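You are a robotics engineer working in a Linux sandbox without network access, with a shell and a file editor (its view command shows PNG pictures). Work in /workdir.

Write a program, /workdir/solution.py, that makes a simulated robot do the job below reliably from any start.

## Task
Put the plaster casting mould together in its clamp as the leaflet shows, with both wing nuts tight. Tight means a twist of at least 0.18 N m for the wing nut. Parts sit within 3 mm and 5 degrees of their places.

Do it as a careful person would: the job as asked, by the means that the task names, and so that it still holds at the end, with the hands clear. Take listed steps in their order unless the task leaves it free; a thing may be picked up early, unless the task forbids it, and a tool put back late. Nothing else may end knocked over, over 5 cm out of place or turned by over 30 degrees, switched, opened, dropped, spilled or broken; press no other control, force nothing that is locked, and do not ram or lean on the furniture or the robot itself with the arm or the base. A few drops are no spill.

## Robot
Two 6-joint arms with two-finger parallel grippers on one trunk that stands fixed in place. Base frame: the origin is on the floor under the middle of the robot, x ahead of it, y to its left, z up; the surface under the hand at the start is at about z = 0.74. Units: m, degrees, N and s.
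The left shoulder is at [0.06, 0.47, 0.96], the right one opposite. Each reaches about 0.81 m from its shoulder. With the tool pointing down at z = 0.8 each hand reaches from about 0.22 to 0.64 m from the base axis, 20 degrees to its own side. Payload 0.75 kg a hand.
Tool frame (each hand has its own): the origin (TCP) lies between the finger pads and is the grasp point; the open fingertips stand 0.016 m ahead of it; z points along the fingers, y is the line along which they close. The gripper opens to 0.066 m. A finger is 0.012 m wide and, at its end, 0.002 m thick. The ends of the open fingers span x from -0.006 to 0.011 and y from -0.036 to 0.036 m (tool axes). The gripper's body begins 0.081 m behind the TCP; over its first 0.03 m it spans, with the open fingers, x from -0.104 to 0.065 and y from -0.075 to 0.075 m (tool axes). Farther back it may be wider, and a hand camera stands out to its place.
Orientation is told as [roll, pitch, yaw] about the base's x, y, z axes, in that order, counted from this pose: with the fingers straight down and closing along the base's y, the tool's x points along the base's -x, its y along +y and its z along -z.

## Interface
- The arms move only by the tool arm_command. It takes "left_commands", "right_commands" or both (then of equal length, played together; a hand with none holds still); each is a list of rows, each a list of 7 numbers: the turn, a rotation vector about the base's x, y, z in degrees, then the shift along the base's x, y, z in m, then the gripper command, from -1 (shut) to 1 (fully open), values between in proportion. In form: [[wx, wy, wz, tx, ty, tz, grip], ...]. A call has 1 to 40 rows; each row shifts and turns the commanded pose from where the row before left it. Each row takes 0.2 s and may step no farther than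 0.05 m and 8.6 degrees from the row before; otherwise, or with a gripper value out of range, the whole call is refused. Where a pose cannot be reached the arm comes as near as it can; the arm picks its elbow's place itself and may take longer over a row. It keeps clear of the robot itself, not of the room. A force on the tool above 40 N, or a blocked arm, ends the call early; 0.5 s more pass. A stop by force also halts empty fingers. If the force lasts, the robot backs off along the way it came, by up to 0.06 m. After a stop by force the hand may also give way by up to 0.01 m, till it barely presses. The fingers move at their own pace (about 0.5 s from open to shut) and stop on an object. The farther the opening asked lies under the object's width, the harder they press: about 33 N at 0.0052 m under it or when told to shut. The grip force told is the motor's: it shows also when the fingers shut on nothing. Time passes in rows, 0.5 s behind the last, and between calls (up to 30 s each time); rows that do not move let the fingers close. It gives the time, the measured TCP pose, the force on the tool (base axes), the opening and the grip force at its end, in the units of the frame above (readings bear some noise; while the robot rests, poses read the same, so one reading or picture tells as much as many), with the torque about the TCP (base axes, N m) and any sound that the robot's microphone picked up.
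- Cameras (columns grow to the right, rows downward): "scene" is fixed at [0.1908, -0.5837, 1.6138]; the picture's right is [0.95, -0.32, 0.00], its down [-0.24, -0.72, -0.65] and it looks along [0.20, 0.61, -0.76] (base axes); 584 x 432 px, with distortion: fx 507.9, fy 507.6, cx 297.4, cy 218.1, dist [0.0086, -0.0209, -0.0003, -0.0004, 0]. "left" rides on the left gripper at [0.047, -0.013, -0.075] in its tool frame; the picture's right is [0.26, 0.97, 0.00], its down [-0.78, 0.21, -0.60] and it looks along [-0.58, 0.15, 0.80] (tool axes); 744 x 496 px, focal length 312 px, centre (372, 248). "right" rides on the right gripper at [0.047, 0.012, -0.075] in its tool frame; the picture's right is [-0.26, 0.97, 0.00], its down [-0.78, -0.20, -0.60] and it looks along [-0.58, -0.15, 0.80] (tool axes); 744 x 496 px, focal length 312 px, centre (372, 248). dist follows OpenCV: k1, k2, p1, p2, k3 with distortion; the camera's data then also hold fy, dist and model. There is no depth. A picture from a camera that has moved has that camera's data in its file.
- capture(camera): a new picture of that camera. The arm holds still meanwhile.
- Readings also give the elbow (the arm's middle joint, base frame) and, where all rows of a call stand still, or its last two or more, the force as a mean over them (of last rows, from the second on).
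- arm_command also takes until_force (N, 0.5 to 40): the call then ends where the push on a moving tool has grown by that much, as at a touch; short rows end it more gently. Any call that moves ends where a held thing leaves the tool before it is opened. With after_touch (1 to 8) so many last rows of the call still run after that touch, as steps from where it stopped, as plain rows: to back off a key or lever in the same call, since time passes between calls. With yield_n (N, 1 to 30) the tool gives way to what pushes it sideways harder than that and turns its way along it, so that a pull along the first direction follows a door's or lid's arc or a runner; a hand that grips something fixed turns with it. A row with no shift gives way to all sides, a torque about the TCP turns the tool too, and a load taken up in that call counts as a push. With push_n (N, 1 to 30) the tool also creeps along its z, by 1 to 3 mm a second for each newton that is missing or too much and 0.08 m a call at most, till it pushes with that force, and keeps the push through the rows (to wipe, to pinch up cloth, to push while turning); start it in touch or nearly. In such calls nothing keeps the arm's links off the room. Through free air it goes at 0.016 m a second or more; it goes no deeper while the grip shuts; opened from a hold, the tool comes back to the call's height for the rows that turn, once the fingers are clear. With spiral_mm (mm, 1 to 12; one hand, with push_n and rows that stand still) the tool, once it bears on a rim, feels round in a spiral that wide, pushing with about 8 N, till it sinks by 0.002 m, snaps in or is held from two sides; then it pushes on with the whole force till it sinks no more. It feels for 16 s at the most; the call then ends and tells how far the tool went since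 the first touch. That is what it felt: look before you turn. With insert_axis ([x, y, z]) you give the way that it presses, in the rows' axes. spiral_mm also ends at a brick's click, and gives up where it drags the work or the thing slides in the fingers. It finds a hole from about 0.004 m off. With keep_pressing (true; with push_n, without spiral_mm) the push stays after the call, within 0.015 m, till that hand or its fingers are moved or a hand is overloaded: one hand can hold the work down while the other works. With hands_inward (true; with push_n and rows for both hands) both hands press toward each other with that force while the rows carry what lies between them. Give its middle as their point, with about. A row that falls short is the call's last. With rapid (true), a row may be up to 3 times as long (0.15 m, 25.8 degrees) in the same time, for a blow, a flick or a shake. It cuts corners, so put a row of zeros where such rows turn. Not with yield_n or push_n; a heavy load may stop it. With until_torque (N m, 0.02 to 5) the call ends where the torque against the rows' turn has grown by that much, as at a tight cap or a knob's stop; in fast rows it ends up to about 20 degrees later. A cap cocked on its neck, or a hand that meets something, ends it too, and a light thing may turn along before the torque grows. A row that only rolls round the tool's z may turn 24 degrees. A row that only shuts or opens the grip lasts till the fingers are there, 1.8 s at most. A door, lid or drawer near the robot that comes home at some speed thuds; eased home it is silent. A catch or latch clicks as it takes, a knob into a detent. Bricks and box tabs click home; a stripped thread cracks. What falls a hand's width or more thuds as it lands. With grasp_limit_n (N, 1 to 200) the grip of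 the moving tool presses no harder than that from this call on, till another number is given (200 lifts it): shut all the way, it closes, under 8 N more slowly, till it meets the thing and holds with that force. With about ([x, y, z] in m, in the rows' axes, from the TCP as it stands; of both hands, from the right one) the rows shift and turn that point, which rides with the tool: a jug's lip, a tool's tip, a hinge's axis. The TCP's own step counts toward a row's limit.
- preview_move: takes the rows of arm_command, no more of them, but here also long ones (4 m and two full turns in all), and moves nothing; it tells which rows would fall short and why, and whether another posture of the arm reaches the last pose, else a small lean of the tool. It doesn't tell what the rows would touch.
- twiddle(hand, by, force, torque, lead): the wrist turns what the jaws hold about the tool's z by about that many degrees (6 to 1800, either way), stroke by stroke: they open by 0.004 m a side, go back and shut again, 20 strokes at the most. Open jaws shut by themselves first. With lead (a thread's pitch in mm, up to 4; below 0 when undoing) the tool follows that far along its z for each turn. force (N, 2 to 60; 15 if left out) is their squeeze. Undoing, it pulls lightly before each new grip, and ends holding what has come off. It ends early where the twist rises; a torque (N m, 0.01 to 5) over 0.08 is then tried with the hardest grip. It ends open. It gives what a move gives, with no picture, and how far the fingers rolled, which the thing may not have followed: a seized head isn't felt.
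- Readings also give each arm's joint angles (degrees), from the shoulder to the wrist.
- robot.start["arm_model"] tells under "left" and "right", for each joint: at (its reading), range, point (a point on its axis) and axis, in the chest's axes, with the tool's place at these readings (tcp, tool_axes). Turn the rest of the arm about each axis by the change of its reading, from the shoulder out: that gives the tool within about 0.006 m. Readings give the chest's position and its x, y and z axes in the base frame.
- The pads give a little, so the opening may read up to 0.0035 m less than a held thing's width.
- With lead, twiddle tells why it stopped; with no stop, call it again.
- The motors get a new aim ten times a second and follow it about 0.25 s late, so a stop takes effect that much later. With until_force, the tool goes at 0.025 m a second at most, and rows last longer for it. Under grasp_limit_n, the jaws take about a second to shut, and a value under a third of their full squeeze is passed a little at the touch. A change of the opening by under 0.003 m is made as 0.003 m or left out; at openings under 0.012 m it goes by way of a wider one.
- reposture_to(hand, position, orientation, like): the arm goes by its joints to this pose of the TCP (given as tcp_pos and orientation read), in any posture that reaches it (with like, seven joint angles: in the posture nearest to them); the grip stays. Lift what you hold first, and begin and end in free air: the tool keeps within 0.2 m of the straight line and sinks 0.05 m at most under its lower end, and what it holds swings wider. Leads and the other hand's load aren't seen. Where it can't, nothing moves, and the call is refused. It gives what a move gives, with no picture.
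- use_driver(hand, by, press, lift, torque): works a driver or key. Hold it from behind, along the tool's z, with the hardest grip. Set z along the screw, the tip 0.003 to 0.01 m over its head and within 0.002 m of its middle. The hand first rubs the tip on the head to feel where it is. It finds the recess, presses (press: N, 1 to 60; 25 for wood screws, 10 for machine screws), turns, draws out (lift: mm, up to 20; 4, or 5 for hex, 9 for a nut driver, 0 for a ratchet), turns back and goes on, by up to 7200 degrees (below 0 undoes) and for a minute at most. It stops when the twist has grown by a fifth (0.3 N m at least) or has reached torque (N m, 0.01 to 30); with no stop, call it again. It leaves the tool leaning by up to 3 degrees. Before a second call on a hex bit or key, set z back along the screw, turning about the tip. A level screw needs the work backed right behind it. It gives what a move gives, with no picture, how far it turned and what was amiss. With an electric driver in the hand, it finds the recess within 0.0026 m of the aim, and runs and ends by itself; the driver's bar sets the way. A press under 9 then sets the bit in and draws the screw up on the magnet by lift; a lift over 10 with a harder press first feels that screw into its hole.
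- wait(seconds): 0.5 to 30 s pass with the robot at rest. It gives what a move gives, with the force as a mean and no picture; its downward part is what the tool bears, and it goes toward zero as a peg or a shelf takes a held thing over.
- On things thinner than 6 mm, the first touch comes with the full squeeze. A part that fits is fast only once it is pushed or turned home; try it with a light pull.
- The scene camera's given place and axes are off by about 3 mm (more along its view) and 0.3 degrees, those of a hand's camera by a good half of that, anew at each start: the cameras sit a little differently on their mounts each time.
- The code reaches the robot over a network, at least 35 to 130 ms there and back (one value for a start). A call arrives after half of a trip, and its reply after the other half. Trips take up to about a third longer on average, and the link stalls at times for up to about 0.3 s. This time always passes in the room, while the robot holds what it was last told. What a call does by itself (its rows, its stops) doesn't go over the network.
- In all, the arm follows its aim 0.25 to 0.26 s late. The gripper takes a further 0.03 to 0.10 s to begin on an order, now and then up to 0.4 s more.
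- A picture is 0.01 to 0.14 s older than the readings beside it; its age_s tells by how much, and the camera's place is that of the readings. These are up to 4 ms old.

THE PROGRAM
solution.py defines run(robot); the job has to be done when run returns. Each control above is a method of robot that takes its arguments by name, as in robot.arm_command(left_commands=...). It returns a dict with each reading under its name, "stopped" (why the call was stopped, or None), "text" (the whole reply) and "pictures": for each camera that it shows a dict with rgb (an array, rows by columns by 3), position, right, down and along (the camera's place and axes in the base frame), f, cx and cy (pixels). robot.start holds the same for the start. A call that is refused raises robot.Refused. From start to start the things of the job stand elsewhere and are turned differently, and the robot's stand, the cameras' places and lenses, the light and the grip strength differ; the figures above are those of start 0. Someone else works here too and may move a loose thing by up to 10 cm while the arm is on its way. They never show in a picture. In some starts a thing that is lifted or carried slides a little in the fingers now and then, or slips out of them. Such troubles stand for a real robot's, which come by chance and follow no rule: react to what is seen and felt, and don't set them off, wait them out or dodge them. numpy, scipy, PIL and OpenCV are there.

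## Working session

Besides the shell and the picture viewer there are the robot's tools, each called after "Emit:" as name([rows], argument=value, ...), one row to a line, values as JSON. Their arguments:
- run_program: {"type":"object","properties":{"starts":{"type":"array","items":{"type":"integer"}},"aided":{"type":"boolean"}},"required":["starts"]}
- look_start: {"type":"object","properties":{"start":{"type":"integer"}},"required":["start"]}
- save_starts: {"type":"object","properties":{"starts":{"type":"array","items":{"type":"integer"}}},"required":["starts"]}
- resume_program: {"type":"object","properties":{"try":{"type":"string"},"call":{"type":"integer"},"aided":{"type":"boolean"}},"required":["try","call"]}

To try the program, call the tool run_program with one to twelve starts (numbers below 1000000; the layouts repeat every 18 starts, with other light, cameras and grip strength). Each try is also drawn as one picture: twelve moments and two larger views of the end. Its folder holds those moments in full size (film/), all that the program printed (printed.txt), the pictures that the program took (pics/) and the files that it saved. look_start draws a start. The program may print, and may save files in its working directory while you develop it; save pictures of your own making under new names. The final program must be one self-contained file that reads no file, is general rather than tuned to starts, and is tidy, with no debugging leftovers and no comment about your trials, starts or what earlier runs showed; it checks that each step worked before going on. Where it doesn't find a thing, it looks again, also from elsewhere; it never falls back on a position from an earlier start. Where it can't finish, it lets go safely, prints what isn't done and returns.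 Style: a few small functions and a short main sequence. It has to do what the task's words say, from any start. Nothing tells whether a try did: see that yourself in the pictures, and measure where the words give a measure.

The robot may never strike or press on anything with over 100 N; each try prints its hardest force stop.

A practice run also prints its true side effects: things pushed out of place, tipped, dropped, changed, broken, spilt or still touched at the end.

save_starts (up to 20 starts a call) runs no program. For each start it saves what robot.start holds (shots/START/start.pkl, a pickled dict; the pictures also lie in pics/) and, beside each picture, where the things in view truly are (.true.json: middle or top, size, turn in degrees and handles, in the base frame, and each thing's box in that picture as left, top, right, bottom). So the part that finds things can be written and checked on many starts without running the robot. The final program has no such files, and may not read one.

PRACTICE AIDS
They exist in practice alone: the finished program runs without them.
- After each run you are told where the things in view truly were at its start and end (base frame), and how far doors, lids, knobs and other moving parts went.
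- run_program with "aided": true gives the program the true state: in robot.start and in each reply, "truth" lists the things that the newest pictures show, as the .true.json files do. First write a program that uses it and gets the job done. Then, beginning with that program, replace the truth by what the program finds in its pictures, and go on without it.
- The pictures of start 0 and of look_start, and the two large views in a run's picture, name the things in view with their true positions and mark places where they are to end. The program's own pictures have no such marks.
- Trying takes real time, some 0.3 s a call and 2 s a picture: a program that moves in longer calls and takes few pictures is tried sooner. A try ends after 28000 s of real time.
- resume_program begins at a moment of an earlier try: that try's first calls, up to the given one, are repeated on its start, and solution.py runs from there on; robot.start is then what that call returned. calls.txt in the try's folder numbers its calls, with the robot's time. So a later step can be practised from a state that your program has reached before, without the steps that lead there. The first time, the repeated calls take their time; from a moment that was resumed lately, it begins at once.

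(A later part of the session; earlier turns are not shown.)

```bash
cd /workdir; ls -la . dev runs; cat base.py; cat dev/geo.py
```

```text
.:
total 52
drwxr-xr-x  7 agent agent 4096 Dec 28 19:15 .
drwxr-xr-x 22 root  root  4096 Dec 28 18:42 ..
-rw-r--r--  1 agent agent 3937 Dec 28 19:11 base.py
drwxr-xr-x  2 agent agent 4096 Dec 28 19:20 dev
-rw-r--r--  1 agent agent  757 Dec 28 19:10 mont.py
drwxr-xr-x  2 agent agent 4096 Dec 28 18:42 pics
drwxr-xr-x  8 agent agent 4096 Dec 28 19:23 runs
drwxr-xr-x 24 agent agent 4096 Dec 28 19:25 shots
-rw-r--r--  1 agent agent 5018 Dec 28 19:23 solution.py
drwxr-xr-x  3 agent agent 4096 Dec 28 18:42 start0
-rw-r--r--  1 agent agent  696 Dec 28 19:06 survey.py
-rw-r--r--  1 agent agent 1289 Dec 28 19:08 topview.py

dev:
total 89784
drwxr-xr-x 2 agent agent     4096 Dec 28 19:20 .
drwxr-xr-x 7 agent agent     4096 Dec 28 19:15 ..
-rw-r--r-- 1 agent agent 45938597 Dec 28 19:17 ba.pkl
-rw-r--r-- 1 agent agent     6532 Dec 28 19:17 ba.py
-rw-r--r-- 1 agent agent 45939841 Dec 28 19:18 ba2.pkl
-rw-r--r-- 1 agent agent     1243 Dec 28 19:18 ba2.py
-rw-r--r-- 1 agent agent     7388 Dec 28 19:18 geo.py
-rw-r--r-- 1 agent agent     1864 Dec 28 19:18 models.py
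-rw-r--r-- 1 agent agent     1204 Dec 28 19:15 t1.py
-rw-r--r-- 1 agent agent     1125 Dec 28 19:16 t2.py
-rw-r--r-- 1 agent agent      596 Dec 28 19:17 t3.py
-rw-r--r-- 1 agent agent     1518 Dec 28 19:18 t4.py
-rw-r--r-- 1 agent agent      412 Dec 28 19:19 t5.py
-rw-r--r-- 1 agent agent     1053 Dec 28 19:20 t6.py

runs:
total 32
drwxr-xr-x 8 agent agent 4096 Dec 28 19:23 .
drwxr-xr-x 7 agent agent 4096 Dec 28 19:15 ..
drwxr-xr-x 3 agent agent 4096 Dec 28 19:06 002_start1
drwxr-xr-x 4 agent agent 4096 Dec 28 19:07 003_start0
drwxr-xr-x 4 agent agent 4096 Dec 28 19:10 004_start0
drwxr-xr-x 4 agent agent 4096 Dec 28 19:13 005_start0
drwxr-xr-x 4 agent agent 4096 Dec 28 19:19 006_start0
drwxr-xr-x 4 agent agent 4096 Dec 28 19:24 007_start0
import numpy as np, cv2, pickle
from scipy.spatial.transform import Rotation as Rot
R0=np.diag([-1.,1,-1])
def Rori(o): return Rot.from_euler('xyz',o,degrees=True).as_matrix()@R0
def rot(ax,d): return Rot.from_euler(ax,d,degrees=True).as_matrix()
SH={'left':np.array([0.06,0.47,0.96]),'right':np.array([0.06,-0.47,0.96])}
def fk(n,q):
    s=-1 if n=='left' else 1
    q1,q2,_,q4,q5,q6,q7=q
    R=rot('z',s*q1)@rot('y',q2); p=SH[n]+R@[0.06,0,0.3]
    R=R@rot('y',q4-90); p=p+R@[0.3,0,0]
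    R=R@rot('x',s*q5)@rot('y',q6)@rot('x',s*q7)@rot('y',90)
    return p+R[:,2]*0.1997,R
def ik(n,p,R):
    s=-1 if n=='left' else 1
    w=p-0.1997*R[:,2]-SH[n]; d=np.linalg.norm(w); a,b=np.hypot(.06,.3),.3
    if d>0.603: return None
    q1=np.degrees(np.arctan2(w[1],w[0])); el=np.degrees(np.arctan2(w[2],np.hypot(*w[:2])))
    A=np.degrees(np.arccos((a*a+d*d-b*b)/(2*a*d))); B=np.degrees(np.arccos((b*b+d*d-a*a)/(2*b*d)))
    q2=90-(el+A)-11.31; pitch=B-el; q4=pitch+90-q2
    M=(rot('z',q1)@rot('y',pitch)).T@R@rot('y',-90)
    q5,q6,q7=Rot.from_matrix(M).as_euler('XYX',degrees=True)
    return np.array([s*q1,q2,0,q4,s*q5,q6,s*q7])
def tilted(n,p,tilt,yaw,az=None):
    if az is None: az=np.degrees(np.arctan2(p[1]-SH[n][1],p[0]-SH[n][0]))
    return rot('z',az)@rot('y',-tilt)@rot('z',yaw-az)@R0
LOG=[]
class Arm:
    def __init__(s,robot,name):
        s.r=robot; s.n=name; s.last=robot.start
        s.p=np.array(robot.start[name+'_tcp_pos']); s.R=Rori(robot.start[name+'_orientation']); s.g=1.0
    def go(s,p=None,R=None,g=None,step=0.04,ang=8,hold=0,**kw):
        p=s.p if p is None else np.array(p,float); R=s.R if R is None else R; g=s.g if g is None else g
        if ik(s.n,p,R) is None: print('unreachable',p); return
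        w=Rot.from_matrix(R@s.R.T).as_rotvec(degrees=True); d=p-s.p
        n=int(max(1,np.ceil(np.linalg.norm(d)/step),np.ceil(np.linalg.norm(w)/ang)))
        rows=[[*(w/n),*(d/n),g]]*n+[[0,0,0,0,0,0,g]]*hold
        rows=[[float(x) for x in r] for r in rows]
        while rows:
            s.last=s.r.arm_command(**{s.n+'_commands':rows[:40]},**kw); rows=rows[40:]
        s.p=p; s.R=R; s.g=g
        l=s.last
        e=Rot.from_matrix(Rori(l[s.n+'_orientation'])@R.T).as_rotvec(degrees=True)
        print(s.n,'cmd',np.round(p,4),'err',np.round((l[s.n+'_tcp_pos']-p)*1000,1),e.round(1),'F',l[s.n+'_contact_force'],'w',l[s.n+'_gripper_width'],'dq',(l[s.n+'_joint angles']-ik(s.n,p,R)).round(1),l['stopped'],l['time_s'])
        return l
    def shot(s,tag):
        r=s.r.capture(camera=s.n); LOG.append(dict(tag=tag,arm=s.n,cam=r['pictures'][s.n],read={k:v for k,v in s.last.items() if k not in('pictures',)},cmd=(s.p,s.R),truth=r.get('truth')))
def save(): pickle.dump(LOG,open('log.pkl','wb'))
def rows_between(n,p0,R0_,qs,g):
    rows=[]
    for q in qs:
        p,R=fk(n,q); rows.append([*map(float,Rot.from_matrix(R@R0_.T).as_rotvec(degrees=True)),*map(float,p-p0),float(g)]); p0,R0_=p,R
    return rows
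def goq(s,q,g=None,hold=0,n=None,quiet=False,**kw):
    g=s.g if g is None else g
    q0=ik(s.n,s.p,s.R); q=np.array(q,float)
    k=n or 1
    while True:
        rows=rows_between(s.n,s.p,s.R,[q0+(q-q0)*(i+1)/k for i in range(k)],g); a=np.array(rows)
        if np.linalg.norm(a[:,:3],axis=1).max()<8 and np.linalg.norm(a[:,3:6],axis=1).max()<0.04: break
        k+=1
    rows+=[[0,0,0,0,0,0,g]]*hold
    while rows:
        s.last=s.r.arm_command(**{s.n+'_commands':rows[:40]},**kw); rows=rows[40:]
    s.p,s.R=fk(s.n,q); s.g=g; l=s.last
    pr=np.array(l[s.n+'_tcp_pos']); Rr=Rori(l[s.n+'_orientation'])
    s.q=ik(s.n,pr,Rr)
    if not quiet: print(s.n,'q',q.round(1),'dq',(l[s.n+'_joint angles']-q).round(2),'F',l[s.n+'_contact_force'],l[s.n+'_gripper_width'],l['stopped'],l['time_s'])
    return l
Arm.goq=goq
def goj(s,p,R,**kw):
    q=ik(s.n,np.array(p,float),R)
    if q is None or np.abs(q[[4,6]]).max()>172 or q[5]>124: print('unreachable',p,q); return
    return s.goq(q,**kw)
Arm.goj=goj
import numpy as np, cv2
from scipy.spatial.transform import Rotation as Rot
TABLE,PLASTER,PINE,TEAK,STEEL,BLACK=range(6)
def unit(v): return v/np.maximum(np.linalg.norm(v,axis=-1,keepdims=True),1e-12)
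def ring(r,z,x=0,y=0,n=32):
    a=np.arange(n)*2*np.pi/n
    return np.c_[x+r*np.cos(a),y+r*np.sin(a),np.full(n,z)]
def rect(a,b,z,x=0,y=0): return np.array([[x+a,y-b,z],[x+a,y+b,z],[x-a,y+b,z],[x-a,y-b,z]],float)
class Block:
    def __init__(s,lo,hi,stuff=None,holes=()):
        lo,hi=np.array(lo,float)/1000,np.array(hi,float)/1000
        s.lo,s.hi,s.stuff,s.holes=lo,hi,stuff,holes
        nxt=np.roll(lo,-1,0); mid=(lo.mean(0)+hi.mean(0))/2
        n=unit(np.vstack([np.cross(nxt-lo,hi-lo),np.cross(lo,nxt).sum(0),np.cross(hi,np.roll(hi,-1,0)).sum(0)]))
        on=np.vstack([lo,lo[0],hi[0]]); n*=np.sign(((on-mid)*n).sum(1))[:,None]
        s.n,s.d=n,(n*on).sum(1)
    def span(s,o,D,grow=0):
        den=D@s.n.T; den[np.abs(den)<1e-9]=1e-9
        t=(s.d+grow-s.n@o)/den
        a=np.where(den<0,t,-9); b=np.where(den>0,t,9); i,j=a.argmax(1),b.argmin(1); k=np.arange(len(D))
        return a[k,i],b[k,j],s.n[i],s.n[j]
    def gap(s,P): return (P@s.n.T-s.d).max(-1)
    def lines(s):
        k=len(s.lo); z=np.zeros((k,3)); side=s.n[:k]; prev=np.roll(side,1,0)
        smooth=((side*prev).sum(1)>0.9)[:,None]
        return (np.vstack([s.lo,s.hi,s.lo]),np.vstack([np.roll(s.lo,-1,0),np.roll(s.hi,-1,0),s.hi]),np.vstack([z,z,side*smooth]),np.vstack([z,z,prev*smooth]))
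def box(a,b,z0,z1,stuff=None,holes=(),x=0,y=0): return Block(rect(a,b,z0,x,y),rect(a,b,z1,x,y),stuff,holes)
def cone(r0,r1,z0,z1,stuff=None,holes=(),x=0,y=0,n=32): return Block(ring(r0,z0,x,y,n),ring(r1,z1,x,y,n),stuff,holes)
def sample(blocks,step=0.003,plan=None):
    out=[]; newplan=[]
    for b in blocks:
        for c in (b,*b.holes):
            A,B,n1,n2=c.lines()
            if plan is None:
                cnt=np.maximum(1,np.round(np.linalg.norm(B-A,axis=1)/step)).astype(int)
                i=np.repeat(np.arange(len(A)),cnt); f=np.concatenate([(np.arange(k)+.5)/k for k in cnt])
                P=A[i]+(B-A)[i]*f[:,None]; ok=b.gap(P)<1e-5
                for h in b.holes: ok&=h.gap(P)>-1e-5
                i,f=i[ok],f[ok]
            else: i,f=plan[len(newplan)]
            newplan.append((i,f))
            out.append(np.c_[A[i]+(B-A)[i]*f[:,None],unit(B-A)[i],n1[i],n2[i]])
    return np.vstack(out),newplan
def cast(bodies,o,D):
    n=len(D); depth=np.where(D[:,2]<-1e-3,(0.74-o[2])/np.minimum(D[:,2],-1e-3),8.); normal=np.tile([0,0,1.],(n,1)); stuff=np.zeros(n,int); who=np.full(n,-1)
    for k,(blocks,T) in enumerate(bodies):
        R=T[:3,:3]; ol=(o-T[:3,3])@R; Dl=D@R
        for b in blocks:
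            a,e,nn,_=b.span(ol,Dl)
            idx=np.flatnonzero((a<e)&(a>0)&(a<depth))
            if not len(idx): continue
            a,e,nn=a[idx],e[idx],nn[idx]
            spans=[h.span(ol,Dl[idx],2e-5) for h in b.holes]
            for c,d,_,m in spans+spans[-2::-1]:
                w=(c<=a)&(a<d); a=np.where(w,d,a); nn[w]=-m[w]
            w=(a<e)&(a<depth[idx]); idx=idx[w]
            depth[idx],normal[idx],stuff[idx],who[idx]=a[w],nn[w]@R.T,b.stuff,k
    return depth,normal,stuff,who
def pose(p,R=np.eye(3)):
    T=np.eye(4); T[:3,:3]=R; T[:3,3]=p; return T
def flat(x,y,yaw,z=0.74): return pose([x,y,z],Rot.from_euler('z',yaw,degrees=True).as_matrix())
def twist(v): return pose(v[:3],Rot.from_rotvec(v[3:]).as_matrix())
def camT(c):
    u,_,v=np.linalg.svd(np.array([c['right'],c['down'],c['along']]).T); return pose(c['position'],u@v)
def proj(c,T,P):
    Q=(P-T[:3,3])@T[:3,:3]; z=np.maximum(Q[...,2],1e-3); x,y=Q[...,0]/z,Q[...,1]/z
    if 'dist' in c:
        k1,k2,p1,p2,k3=c['dist']; r2=np.minimum(x*x+y*y,1.5); f=1+k1*r2+k2*r2*r2+k3*r2**3
        x,y=x*f+2*p1*x*y+p2*(r2+2*x*x), y*f+p1*(r2+2*y*y)+2*p2*x*y
    return np.stack([c['cx']+c['f']*x,c['cy']+c.get('fy',c['f'])*y],-1)
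def visible(c,Tc,bodies,k,S):
    T=bodies[k][1]; R=T[:3,:3]; o=Tc[:3,3]
    P=S[:,:3]@R.T+T[:3,3]; V=P-o; dist=np.linalg.norm(V,axis=1); V=V/dist[:,None]
    uv=proj(c,Tc,P); h,w=c['rgb'].shape[:2]
    ok=((S[:,6:9]@R.T*V).sum(1)*(S[:,9:12]@R.T*V).sum(1)<=0)&(uv>3).all(1)&(uv<[w-4,h-4]).all(1)&(V@Tc[:3,2]>0.3)
    idx=np.flatnonzero(ok); P,V,dist,uv=P[idx],V[idx],dist[idx],uv[idx]
    t=S[idx,3:6]@R.T; N=unit(np.cross(t,V)); t2=unit(proj(c,Tc,P+t*1e-4)-uv); n2=np.c_[-t2[:,1],t2[:,0]]
    n2*=np.sign(((proj(c,Tc,P+N*1e-4)-uv)*n2).sum(1))[:,None]
    m=len(idx); e=1.0/c['f']; D=np.vstack([unit(V-N*e),unit(V+N*e)])
    d,nn,st,who=cast(bodies,o,D); dd=np.r_[dist,dist]
    off=((o+D*d[:,None]-np.vstack([P,P]))*nn).sum(1)
    on=(np.abs(off)<1e-4+0.3*e*dd)&(np.abs(d-dd)<0.002+6*e*dd)
    own=on&(who==k); clear=on|(d>dd)
    crease=on[:m]&on[m:]&(((nn[m:]-nn[:m])*N).sum(1)<0)
    differ=(st[:m]!=st[m:])|(~crease&(((nn[:m]*nn[m:]).sum(1)<0.85)|(np.abs(d[:m]-d[m:])>0.004+6*e*dist)))
    ok=(own[:m]|own[m:])&clear[:m]&clear[m:]&differ
    return idx[ok],uv[ok],n2[ok],st[:m][ok],st[m:][ok],(nn[m:,2]-nn[:m,2])[ok]
def soft(x,edge,width): return np.clip((x-edge)/(2*width)+0.5,0,1)
def classes(rgb):
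    l=np.log(cv2.GaussianBlur(rgb.astype(np.float32),(0,0),0.6)+8)
    a,b,L=l[...,0]-l[...,1],l[...,2]-l[...,1],l[...,1]
    g=(a+b<-0.14)&(a<-0.04)&(L>3.9)
    a0,b0,L0=[np.median(x[g]) for x in (a,b,L)] if g.mean()>0.01 else (-0.14,-0.12,5.0)
    a,b,L=a-a0,b-b0,L-L0
    lit=soft(L,-0.95,0.2); wood=soft(a-b,0.26,0.08)*soft(a,0.12,0.04); green=1-soft(a,0.07,0.035); teak=soft(a+0.35*b,0.33,0.05)
    grey=(1-wood)*(1-green)
    return np.dstack([green*lit,grey*soft(L,-0.5,0.2),wood*(1-teak)*lit,wood*teak*soft(L,-1.6,0.2),np.maximum(grey,0.6*green*(1-soft(L,-0.25,0.1))),(1-lit)*(1-wood)]).astype(np.float32)
def at(im,uv): 
    uv=uv.astype(np.float32); return cv2.remap(im,uv[...,0],uv[...,1],cv2.INTER_LINEAR,borderMode=cv2.BORDER_REPLICATE)
def match(c,uv,n2,A,B,up,sig):
    if 'cls' not in c: c['cls']=classes(c['rgb']); c['flt']=c['rgb'].astype(np.float32)
    if not len(uv): return np.zeros(0),np.zeros(0)
    W=int(min(16,np.ceil(2.5*np.max(sig))))+3
    t=np.arange(-W,W+.1,0.5); pts=uv[:,None]+n2[:,None]*t[:,None]; tg=np.c_[n2[:,1],-n2[:,0]][:,None]
    I=sum(at(c['flt'],pts+tg*s) for s in(-1.2,0,1.2))/3; C=at(c['cls'],pts)
    dI=np.roll(I,-2,1)-np.roll(I,2,1); g=np.linalg.norm(dI,axis=2)/1.73; k=np.arange(len(uv))
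    fit=(0.05+np.roll(C[k,:,A],4,1))*(0.05+np.roll(C[k,:,B],-4,1))
    fit*=np.where(((A==B)&(np.abs(up)>0.5))[:,None]&(dI.sum(2)*up[:,None]<0),0.1,1)
    fit*=1-np.maximum(np.roll(C[...,BLACK],4,1)*(A!=BLACK)[:,None],np.roll(C[...,BLACK],-4,1)*(B!=BLACK)[:,None])*0.9
    peak=(g>=np.roll(g,1,1))&(g>np.roll(g,-1,1))&(np.abs(t)<=W-2.5)
    q=peak*fit*g**2/(g**2+64)*(g+30)/(g+60)
    j=(q*np.exp(-0.5*(t/np.reshape(sig,(-1,1)))**2)).argmax(1).clip(1,len(t)-2)
    a,b,d=g[k,j-1],g[k,j],g[k,j+1]
    return t[j]+0.25*(a-d)/np.minimum(a-2*b+d,-1e-6).clip(None,-np.abs(a-d)/2-1e-6),q[k,j]
def render(c,Tc,bodies,s=2):
    h,w=c['rgb'].shape[:2]; u,v=np.meshgrid(np.arange(0,w,s),np.arange(0,h,s))
    D=unit(np.c_[(u.ravel()-c['cx'])/c['f'],(v.ravel()-c['cy'])/c['f'],np.ones(u.size)])@Tc[:3,:3].T
    d,n,st,who=cast(bodies,Tc[:3,3],D)
    col=np.array([[110,150,120],[240,235,225],[230,180,110],[150,95,55],[170,170,180],[30,30,30]])
    return (col[st]*(0.65+0.35*n@unit(np.array([.3,.2,1])))[:,None]).reshape(*u.shape,3).astype(np.uint8)
```

```bash
cd /workdir; cat dev/models.py; cat dev/ba.py; cat solution.py; cat mont.py
```

```text
from geo import *
G=dict(bx=78,by=115,bz=18,fo=68,fi=57,fz=25,fc=2.2,ry=85,rr=3.9,rz=146,hr=7,hz=24.5,sx=64,sy=102,sr=4,
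 w=56,fr=45.5,ffl=12,frz=19,frc=2.2,b0=21,b1=21,bt=29,
 cr=45.5,crz=8,crc=2.2,c0=29.8,c1=33.6,ct=22,
 sw=45,s0=22,s1=31,sh=70,
 hy=85,hrr=5,hc=15,
 n0=9.5,n1=7.6,nz=11,nh=4.4,wt=1.8,
 wx0=8.5,wz0=3,wx1=15,wz1=7,wx2=19,wz2=12,wx3=20,wz3=17,wx4=18.5,wz4=20,wx5=15,wz5=21,wx6=11,wz6=18,wx7=7,wz7=11)
def make(g0):
    from types import SimpleNamespace as NS
    g=NS(**g0)
    M={}
    def taper(a,b,z0,z1): return Block(rect(a,a,z0),rect(b,b,z1))
    M['clamp']=[box(g.bx,g.by,0,g.bz,PINE),box(g.fo,g.fo,g.bz,g.fz,TEAK,[box(g.fi,g.fi,g.bz,g.fz-g.fc),taper(g.fi,g.fi+g.fc,g.fz-g.fc,g.fz)])]
    for s in (1,-1):
        M['clamp']+=[cone(g.rr,g.rr,g.hz,g.rz-.8,STEEL,y=s*g.ry,n=24),cone(g.rr,g.rr-.8,g.rz-.8,g.rz,STEEL,y=s*g.ry,n=24),cone(g.hr,g.hr,g.bz,g.hz,STEEL,y=s*g.ry,n=6)]
        M['clamp']+=[cone(g.sr,g.sr,g.bz,g.bz+.3,STEEL,x=t*g.sx,y=s*g.sy,n=16) for t in (1,-1)]
    M['foot']=[box(g.w,g.w,0,g.frz,PLASTER,[box(g.fr,g.fr,g.ffl,g.frz-g.frc),taper(g.fr,g.fr+g.frc,g.frz-g.frc,g.frz)]),cone(g.b0,g.b1,g.ffl,g.bt,PLASTER)]
    M['collar']=[box(g.w,g.w,0,g.ct,PLASTER,[taper(g.cr+g.crc,g.cr,0,g.crc),box(g.cr,g.cr,g.crc,g.crz),cone(g.c0,g.c1,g.crz,g.ct)])]
    def trap(r,z): return [[g.sw,g.sw,z],[-g.sw,g.sw,z],[-r*.7071,r*.7071,z],[r*.7071,r*.7071,z]]
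    M['side']=[Block(trap(g.s0,0),trap(g.s1,g.sh),PLASTER,[cone(g.s0,g.s1,0,g.sh)])]
    M['bar']=[box(103,25,0,12,TEAK,[cone(g.hc,g.hc,0,12),cone(g.hrr,g.hrr,0,12,x=g.hy,n=16),cone(g.hrr,g.hrr,0,12,x=-g.hy,n=16)])]
    wing=np.array([[g0['wx%d'%i],g0['wz%d'%i]] for i in range(8)])
    M['nut']=[cone(g.n0,g.n1,0,g.nz,STEEL,[cone(g.nh,g.nh,0,g.nz,n=16)],n=24)]+[Block(np.c_[s*wing[:,0],[-g.wt]*8,wing[:,1]],np.c_[s*wing[:,0],[g.wt]*8,wing[:,1]],STEEL) for s in (1,-1)]
    return M
import sys; sys.path[:0]=['/workdir','/workdir/dev']
from models import *
import pickle,json
from mont import mont
from base import fk,ik,Rori
rng=np.random.default_rng(0)
def side(x,y,yaw): return flat(x,y,yaw+180)@pose([0,-0.0305,0])
def jac(c,Tc,P):
    # d uv / d world point
    return np.stack([(proj(c,Tc,P+e*1e-5)-proj(c,Tc,P))/1e-5 for e in np.eye(3)],-1)
def lever(P,o):
    r=P-o; J=np.zeros((len(P),3,6)); J[:,:,:3]=np.eye(3)
    for i in range(3): J[:,:,3+i]=np.cross(np.eye(3)[i],r)
    return J
def nudge(T,v):
    T=T.copy(); T[:3,:3]=Rot.from_rotvec(v[3:]).as_matrix()@T[:3,:3]; T[:3,3]+=v[:3]; return T
def fingermask(c):
    if 'cls' not in c: c['cls']=classes(c['rgb']); c['flt']=c['rgb'].astype(np.float32)
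    m=cv2.morphologyEx((c['cls'][...,BLACK]>0.5).astype(np.uint8),cv2.MORPH_OPEN,np.ones((9,9),np.uint8))
    return cv2.dilate(m,np.ones((9,9),np.uint8))
def coarse(c,Tc,things,M,S,sd):
    if 'cls' not in c: c['cls']=classes(c['rgb']); c['flt']=c['rgb'].astype(np.float32)
    C=c['cls']; h,w=C.shape[:2]; sd=np.array(sd)
    for delta in (14,9,6,4,2.5):
        B=[(M[n],T) for n,T in things]; rows=[]
        for k,(n,T) in enumerate(things):
            idx,uv,n2,a,b,up=visible(c,Tc,B,k,S[n]); ok=(a!=b)&(a!=STEEL)&(b!=STEEL)
            rows.append(np.c_[S[n][idx,:3]@T[:3,:3].T+T[:3,3],uv,n2,a,b][ok])
        r=np.vstack(rows); r=r[::max(1,len(r)//400)]
        if len(r)<20: return Tc
        P,uv,n2,a,b=r[:,:3],r[:,3:5],r[:,5:7],r[:,7].astype(int),r[:,8].astype(int)
        J=-jac(c,Tc,P)@lever(P,Tc[:3,3]); Cb=cv2.GaussianBlur(C,(0,0),delta/2.5)
        X=rng.normal(size=(1500,6))*sd; X[0]=0
        U=uv+np.einsum('nij,hj->hni',J,X)
        def f(U):
            x=U[...,0].round().astype(int).clip(0,w-1); y=U[...,1].round().astype(int).clip(0,h-1); return Cb[y,x,a]-Cb[y,x,b]
        sc=(f(U-n2*delta)-f(U+n2*delta)).mean(1); top=X[np.argsort(-sc)[:20]]
        Tc=nudge(Tc,top.mean(0)); sd=np.maximum(top.std(0)*1.2,sd*0.4)
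    return Tc
def draw(c,Tc,things,M,S,z=1):
    im=cv2.resize(np.ascontiguousarray(c['rgb'][:,:,::-1]),None,fx=z,fy=z,interpolation=cv2.INTER_CUBIC); B=[(M[n],T) for n,T in things]
    for k,(n,T) in enumerate(things):
        for p in visible(c,Tc,B,k,S[n])[1]: cv2.circle(im,tuple(((p+.5)*z-.5).round().astype(int)),1 if z>1 else 0,(255,0,255),-1)
    return im
def adjust(pics,objs,G,free,sig,its=1):
    # pics: dict(c,T,T0,sd,ids); objs: list [name,T,T0,sd]
    for it in range(its):
        M=make(G); SP={k:sample(v) for k,v in M.items()}; S={k:v[0] for k,v in SP.items()}
        dS={}
        for f in free:
            M2=make({**G,f:G[f]+0.01}); dS[f]={k:(sample(M2[k],plan=SP[k][1])[0][:,:3]-S[k][:,:3])/0.01 for k in M}
        n=len(free)+6*len(objs)+6*len(pics); H=np.zeros((n,n)); g=np.zeros(n); o0=len(free); p0=o0+6*len(objs); allr=[]
        for pi,p in enumerate(pics):
            c,Tc=p['c'],p['T']; B=[(M[objs[i][0]],objs[i][1]) for i in p['ids']]; rs=[]
            if 'mask' not in p: p['mask']=fingermask(c)
            for k,i in enumerate(p['ids']):
                name,T=objs[i][:2]
                idx,uv,n2,a,b,up=visible(c,Tc,B,k,S[name])
                ok=p['mask'][uv[:,1].astype(int),uv[:,0].astype(int)]==0
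                idx,uv,n2,a,b,up=[x[ok] for x in(idx,uv,n2,a,b,up)]
                if not len(idx): continue
                r,q=match(c,uv,n2,a,b,up,sig); w=np.where(q>0.1,q,0)/(1+(r/(sig*0.6))**2)**2/0.7**2
                P=S[name][idx,:3]@T[:3,:3].T+T[:3,3]; Jn=np.einsum('ni,nij->nj',n2,jac(c,Tc,P))
                J=np.c_[np.array([(Jn*(dS[f][name][idx]@T[:3,:3].T)).sum(1) for f in free]).reshape(len(free),len(idx)).T,np.einsum('ni,nij->nj',Jn,lever(P,T[:3,3])),-np.einsum('ni,nij->nj',Jn,lever(P,Tc[:3,3]))]
                ix=np.r_[0:o0,o0+6*i:o0+6*i+6,p0+6*pi:p0+6*pi+6]
                H[np.ix_(ix,ix)]+=J.T@(J*w[:,None]); g[ix]+=J.T@(w*r); rs.append(np.abs(r[q>0.2]))
            p['res']=np.median(np.concatenate(rs)) if rs and len(np.concatenate(rs)) else 9; p['n']=sum(map(len,rs))
        def prior(k,T,T0,sd):
            e=np.r_[T0[:3,3]-T[:3,3],Rot.from_matrix(T0[:3,:3]@T[:3,:3].T).as_rotvec()]; w=1/np.array(sd)**2
            H[k:k+6,k:k+6]+=np.diag(w); g[k:k+6]+=w*e
        for i,o in enumerate(objs): prior(o0+6*i,*o[1:4])
        for i,p in enumerate(pics): prior(p0+6*i,p['T'],p['T0'],p['sd'])
        H[:o0,:o0]+=np.eye(o0)*2
        x=np.linalg.solve(H,g)
        for i,f in enumerate(free): G[f]+=x[i]
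        for i,o in enumerate(objs): o[1]=nudge(o[1],x[o0+6*i:o0+6*i+6])
        for i,p in enumerate(pics): p['T']=nudge(p['T'],x[p0+6*i:p0+6*i+6])
    print(sig,' '.join('%s=%.2f'%(f,G[f]) for f in free),'| res',np.round([p['res'] for p in pics],1))
    return M,S
if __name__=='__main__':
    sd=[.0004,.0004,1e-6,1e-6,1e-6,.005]
    T=[('clamp',flat(0.49,0,0)),('foot',flat(.335,.266,130)),('collar',flat(.369,.452,80)),('bar',flat(.518,.3,78)),('side',side(.441,-.287,176)),('side',side(.316,-.048,-31)),('side',side(.613,.074,25)),('side',side(.619,-.157,-78)),('nut',flat(.555,-.333,-33)),('nut',flat(.357,-.148,101)),('foot',flat(.295,.184,132))]
    objs=[[n,t,t,sd] for n,t in T]; objs[0][3]=[.01,.01,1e-6,1e-6,1e-6,.02]
    pics=[]; hs=[.01,.01,.01,.07,.07,.07]
    L=pickle.load(open('runs/004_start0/log.pkl','rb'))
    for i in [0,1,2,3,4,5,6,7,8,9,11,12,13,15,16,17,18]: pics.append(dict(c=L[i]['cam'],log=L[i],ids=[0,1 if i==0 else 10,2,3,4,5,6,7,8,9]))
    L=pickle.load(open('runs/005_start0/log.pkl','rb'))
    for i in [0,1,2,3,4,5,6,7,8,11,17,22,27,28]: pics.append(dict(c=L[i]['cam'],log=L[i],ids=[0,1,3,4,5,6,7,8,9]+[2]*(i<24)))
    G.update(bx=78,by=117,sx=64,sy=103)
    M=make(G); S={k:sample(v)[0] for k,v in M.items()}
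    for p in pics:
        p['T0']=camT(p['c']); p['sd']=hs; p['T']=coarse(p['c'],p['T0'],[objs[i][:2] for i in p['ids']],M,S,[.005,.005,.005,.035,.035,.035])
    fr=[k for k in G if k not in('w','sw','sh','ct','bt','cr','crz','sr')]
    adjust(pics,objs,G,[],5,2)
    for s in (5,4,3,2,1.5): M,S=adjust(pics,objs,G,fr,s,3)
    for p in pics:
        print(p['log']['arm'],p['log']['tag'],p['n'],((p['T'][:3,3]-p['T0'][:3,3])*1000).round(1),Rot.from_matrix(p['T'][:3,:3]@p['T0'][:3,:3].T).as_rotvec(degrees=True).round(2),p['log']['read'][p['log']['arm']+'_joint angles'])
        for k in('cls','flt'): p['c'].pop(k)
    print(objs[0][1].round(4))
    pickle.dump((pics,objs,G),open('dev/ba.pkl','wb'))
    mont([draw(pics[i]['c'],pics[i]['T'],[objs[j][:2] for j in pics[i]['ids']],M,S,2)[:640,300:1200] for i in(0,6,8,11,13,16)],2)
import numpy as np, cv2, pickle
from scipy.spatial.transform import Rotation as Rot
R0=np.diag([-1.,1,-1])
def Rori(o): return Rot.from_euler('xyz',o,degrees=True).as_matrix()@R0
def rot(ax,d): return Rot.from_euler(ax,d,degrees=True).as_matrix()
SH={'left':np.array([0.06,0.47,0.96]),'right':np.array([0.06,-0.47,0.96])}
def fk(n,q):
    s=-1 if n=='left' else 1
    q1,q2,_,q4,q5,q6,q7=q
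    R=rot('z',s*q1)@rot('y',q2); p=SH[n]+R@[0.06,0,0.3]
    R=R@rot('y',q4-90); p=p+R@[0.3,0,0]
    R=R@rot('x',s*q5)@rot('y',q6)@rot('x',s*q7)@rot('y',90)
    return p+R[:,2]*0.1997,R
def ik(n,p,R):
    s=-1 if n=='left' else 1
    w=p-0.1997*R[:,2]-SH[n]; d=np.linalg.norm(w); a,b=np.hypot(.06,.3),.3
    if d>0.603: return None
    q1=np.degrees(np.arctan2(w[1],w[0])); el=np.degrees(np.arctan2(w[2],np.hypot(*w[:2])))
    A=np.degrees(np.arccos((a*a+d*d-b*b)/(2*a*d))); B=np.degrees(np.arccos((b*b+d*d-a*a)/(2*b*d)))
    q2=90-(el+A)-11.31; pitch=B-el; q4=pitch+90-q2
    M=(rot('z',q1)@rot('y',pitch)).T@R@rot('y',-90)
    q5,q6,q7=Rot.from_matrix(M).as_euler('XYX',degrees=True)
    return np.array([s*q1,q2,0,q4,s*q5,q6,s*q7])
def tilted(n,p,tilt,yaw,az=None):
    if az is None: az=np.degrees(np.arctan2(p[1]-SH[n][1],p[0]-SH[n][0]))
    return rot('z',az)@rot('y',-tilt)@rot('z',yaw-az)@R0
LOG=[]
class Arm:
    def __init__(s,robot,name):
        s.r=robot; s.n=name; s.last=robot.start
        s.p=np.array(robot.start[name+'_tcp_pos']); s.R=Rori(robot.start[name+'_orientation']); s.g=1.0
    def go(s,p=None,R=None,g=None,step=0.04,ang=8,hold=0,**kw):
        p=s.p if p is None else np.array(p,float); R=s.R if R is None else R; g=s.g if g is None else g
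        if ik(s.n,p,R) is None: print('unreachable',p); return
        w=Rot.from_matrix(R@s.R.T).as_rotvec(degrees=True); d=p-s.p
        n=int(max(1,np.ceil(np.linalg.norm(d)/step),np.ceil(np.linalg.norm(w)/ang)))
        rows=[[*(w/n),*(d/n),g]]*n+[[0,0,0,0,0,0,g]]*hold
        rows=[[float(x) for x in r] for r in rows]
        while rows:
            s.last=s.r.arm_command(**{s.n+'_commands':rows[:40]},**kw); rows=rows[40:]
        s.p=p; s.R=R; s.g=g
        l=s.last
        e=Rot.from_matrix(Rori(l[s.n+'_orientation'])@R.T).as_rotvec(degrees=True)
        print(s.n,'cmd',np.round(p,4),'err',np.round((l[s.n+'_tcp_pos']-p)*1000,1),e.round(1),'F',l[s.n+'_contact_force'],'w',l[s.n+'_gripper_width'],'dq',(l[s.n+'_joint angles']-ik(s.n,p,R)).round(1),l['stopped'],l['time_s'])
        return l
    def shot(s,tag):
        r=s.r.capture(camera=s.n); LOG.append(dict(tag=tag,arm=s.n,cam=r['pictures'][s.n],read={k:v for k,v in s.last.items() if k not in('pictures',)},cmd=(s.p,s.R),truth=r.get('truth')))
def save(): pickle.dump(LOG,open('log.pkl','wb'))
def rows_between(n,p0,R0_,qs,g):
    rows=[]
    for q in qs:
        p,R=fk(n,q); rows.append([*map(float,Rot.from_matrix(R@R0_.T).as_rotvec(degrees=True)),*map(float,p-p0),float(g)]); p0,R0_=p,R
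    return rows
def goq(s,q,g=None,hold=0,n=None,quiet=False,**kw):
    g=s.g if g is None else g
    q0=ik(s.n,s.p,s.R); q=np.array(q,float)
    k=n or 1
    while True:
        rows=rows_between(s.n,s.p,s.R,[q0+(q-q0)*(i+1)/k for i in range(k)],g); a=np.array(rows)
        if np.linalg.norm(a[:,:3],axis=1).max()<8 and np.linalg.norm(a[:,3:6],axis=1).max()<0.04: break
        k+=1
    rows+=[[0,0,0,0,0,0,g]]*hold
    while rows:
        s.last=s.r.arm_command(**{s.n+'_commands':rows[:40]},**kw); rows=rows[40:]
    s.p,s.R=fk(s.n,q); s.g=g; l=s.last
    pr=np.array(l[s.n+'_tcp_pos']); Rr=Rori(l[s.n+'_orientation'])
    s.q=ik(s.n,pr,Rr)
    if not quiet: print(s.n,'q',q.round(1),'dq',(l[s.n+'_joint angles']-q).round(2),'F',l[s.n+'_contact_force'],l[s.n+'_gripper_width'],l['stopped'],l['time_s'])
    return l
Arm.goq=goq
def goj(s,p,R,**kw):
    q=ik(s.n,np.array(p,float),R)
    if q is None or np.abs(q[[4,6]]).max()>172 or q[5]>124: print('unreachable',p,q); return
    return s.goq(q,**kw)
Arm.goj=goj
def run(robot):
    L=Arm(robot,'left'); R=Arm(robot,'right'); out=[]
    L.goj([0.35,0.35,1.0],Rori([0,0,0]))
    p=np.array([0.55,-0.15,0.92]); R.goj(p,tilted('right',p,20,10))
    q0=ik('right',R.p,R.R); m=np.array([1,1,0,1,1,1,1.])
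    seq=list(np.arange(0,2.01,.1))+list(np.arange(2,-2.01,-.1))+list(np.arange(-2,0.5,.1))
    for d in seq:
        R.goq(q0+m*d,quiet=True); out.append((d,R.q-q0,np.array(R.last['right_joint angles'])-q0,R.last['right_contact_force'],R.last['right_torque']))
    pickle.dump(out,open('h.pkl','wb'))
    print(q0)
    for k in range(6):
        R.goq(q0+m*(3 if k%2 else -3),quiet=True)
        R.goq(q0,quiet=True); a=R.q-q0
        R.goq(q0,quiet=True); print('plain',a.round(2),(R.q-q0).round(2))
        qs=[q0+m*[1,2,0,1,1,1,1]*s for s in (1.0,-0.8,0.6,-0.45,0.3,-0.15,0)]
        R.last=robot.arm_command(right_commands=rows_between('right',R.p,R.R,qs,1))
        R.goq(q0,quiet=True); print('  dither',(R.q-q0).round(2),R.last['right_contact_force'])
    print([t for t in robot.capture(camera='right')['truth'] if 'leaf' in t['name']])
import sys,pickle,cv2,numpy as np
def mont(ims,cols=2,out='/tmp/a.png',scale=1):
    ims=list(ims); 
    while len(ims)%cols: ims.append(np.zeros_like(ims[0]))
    im=np.vstack([np.hstack(ims[i:i+cols]) for i in range(0,len(ims),cols)])
    if scale!=1: im=cv2.resize(im,None,fx=scale,fy=scale,interpolation=cv2.INTER_AREA if scale<1 else cv2.INTER_CUBIC)
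    cv2.imwrite(out,im)
if __name__=='__main__':
    L=pickle.load(open(sys.argv[1],'rb')); idx=[int(i) for i in sys.argv[2].split(',')]
    ims=[]
    for i in idx:
        im=L[i]['cam']['rgb'][:,:,::-1].copy(); cv2.putText(im,f"{i} {L[i]['tag']}",(5,480),0,0.6,(255,0,255),2); ims.append(im)
    mont(ims,int(sys.argv[3]) if len(sys.argv)>3 else 2,sys.argv[4] if len(sys.argv)>4 else '/tmp/a.png')
```

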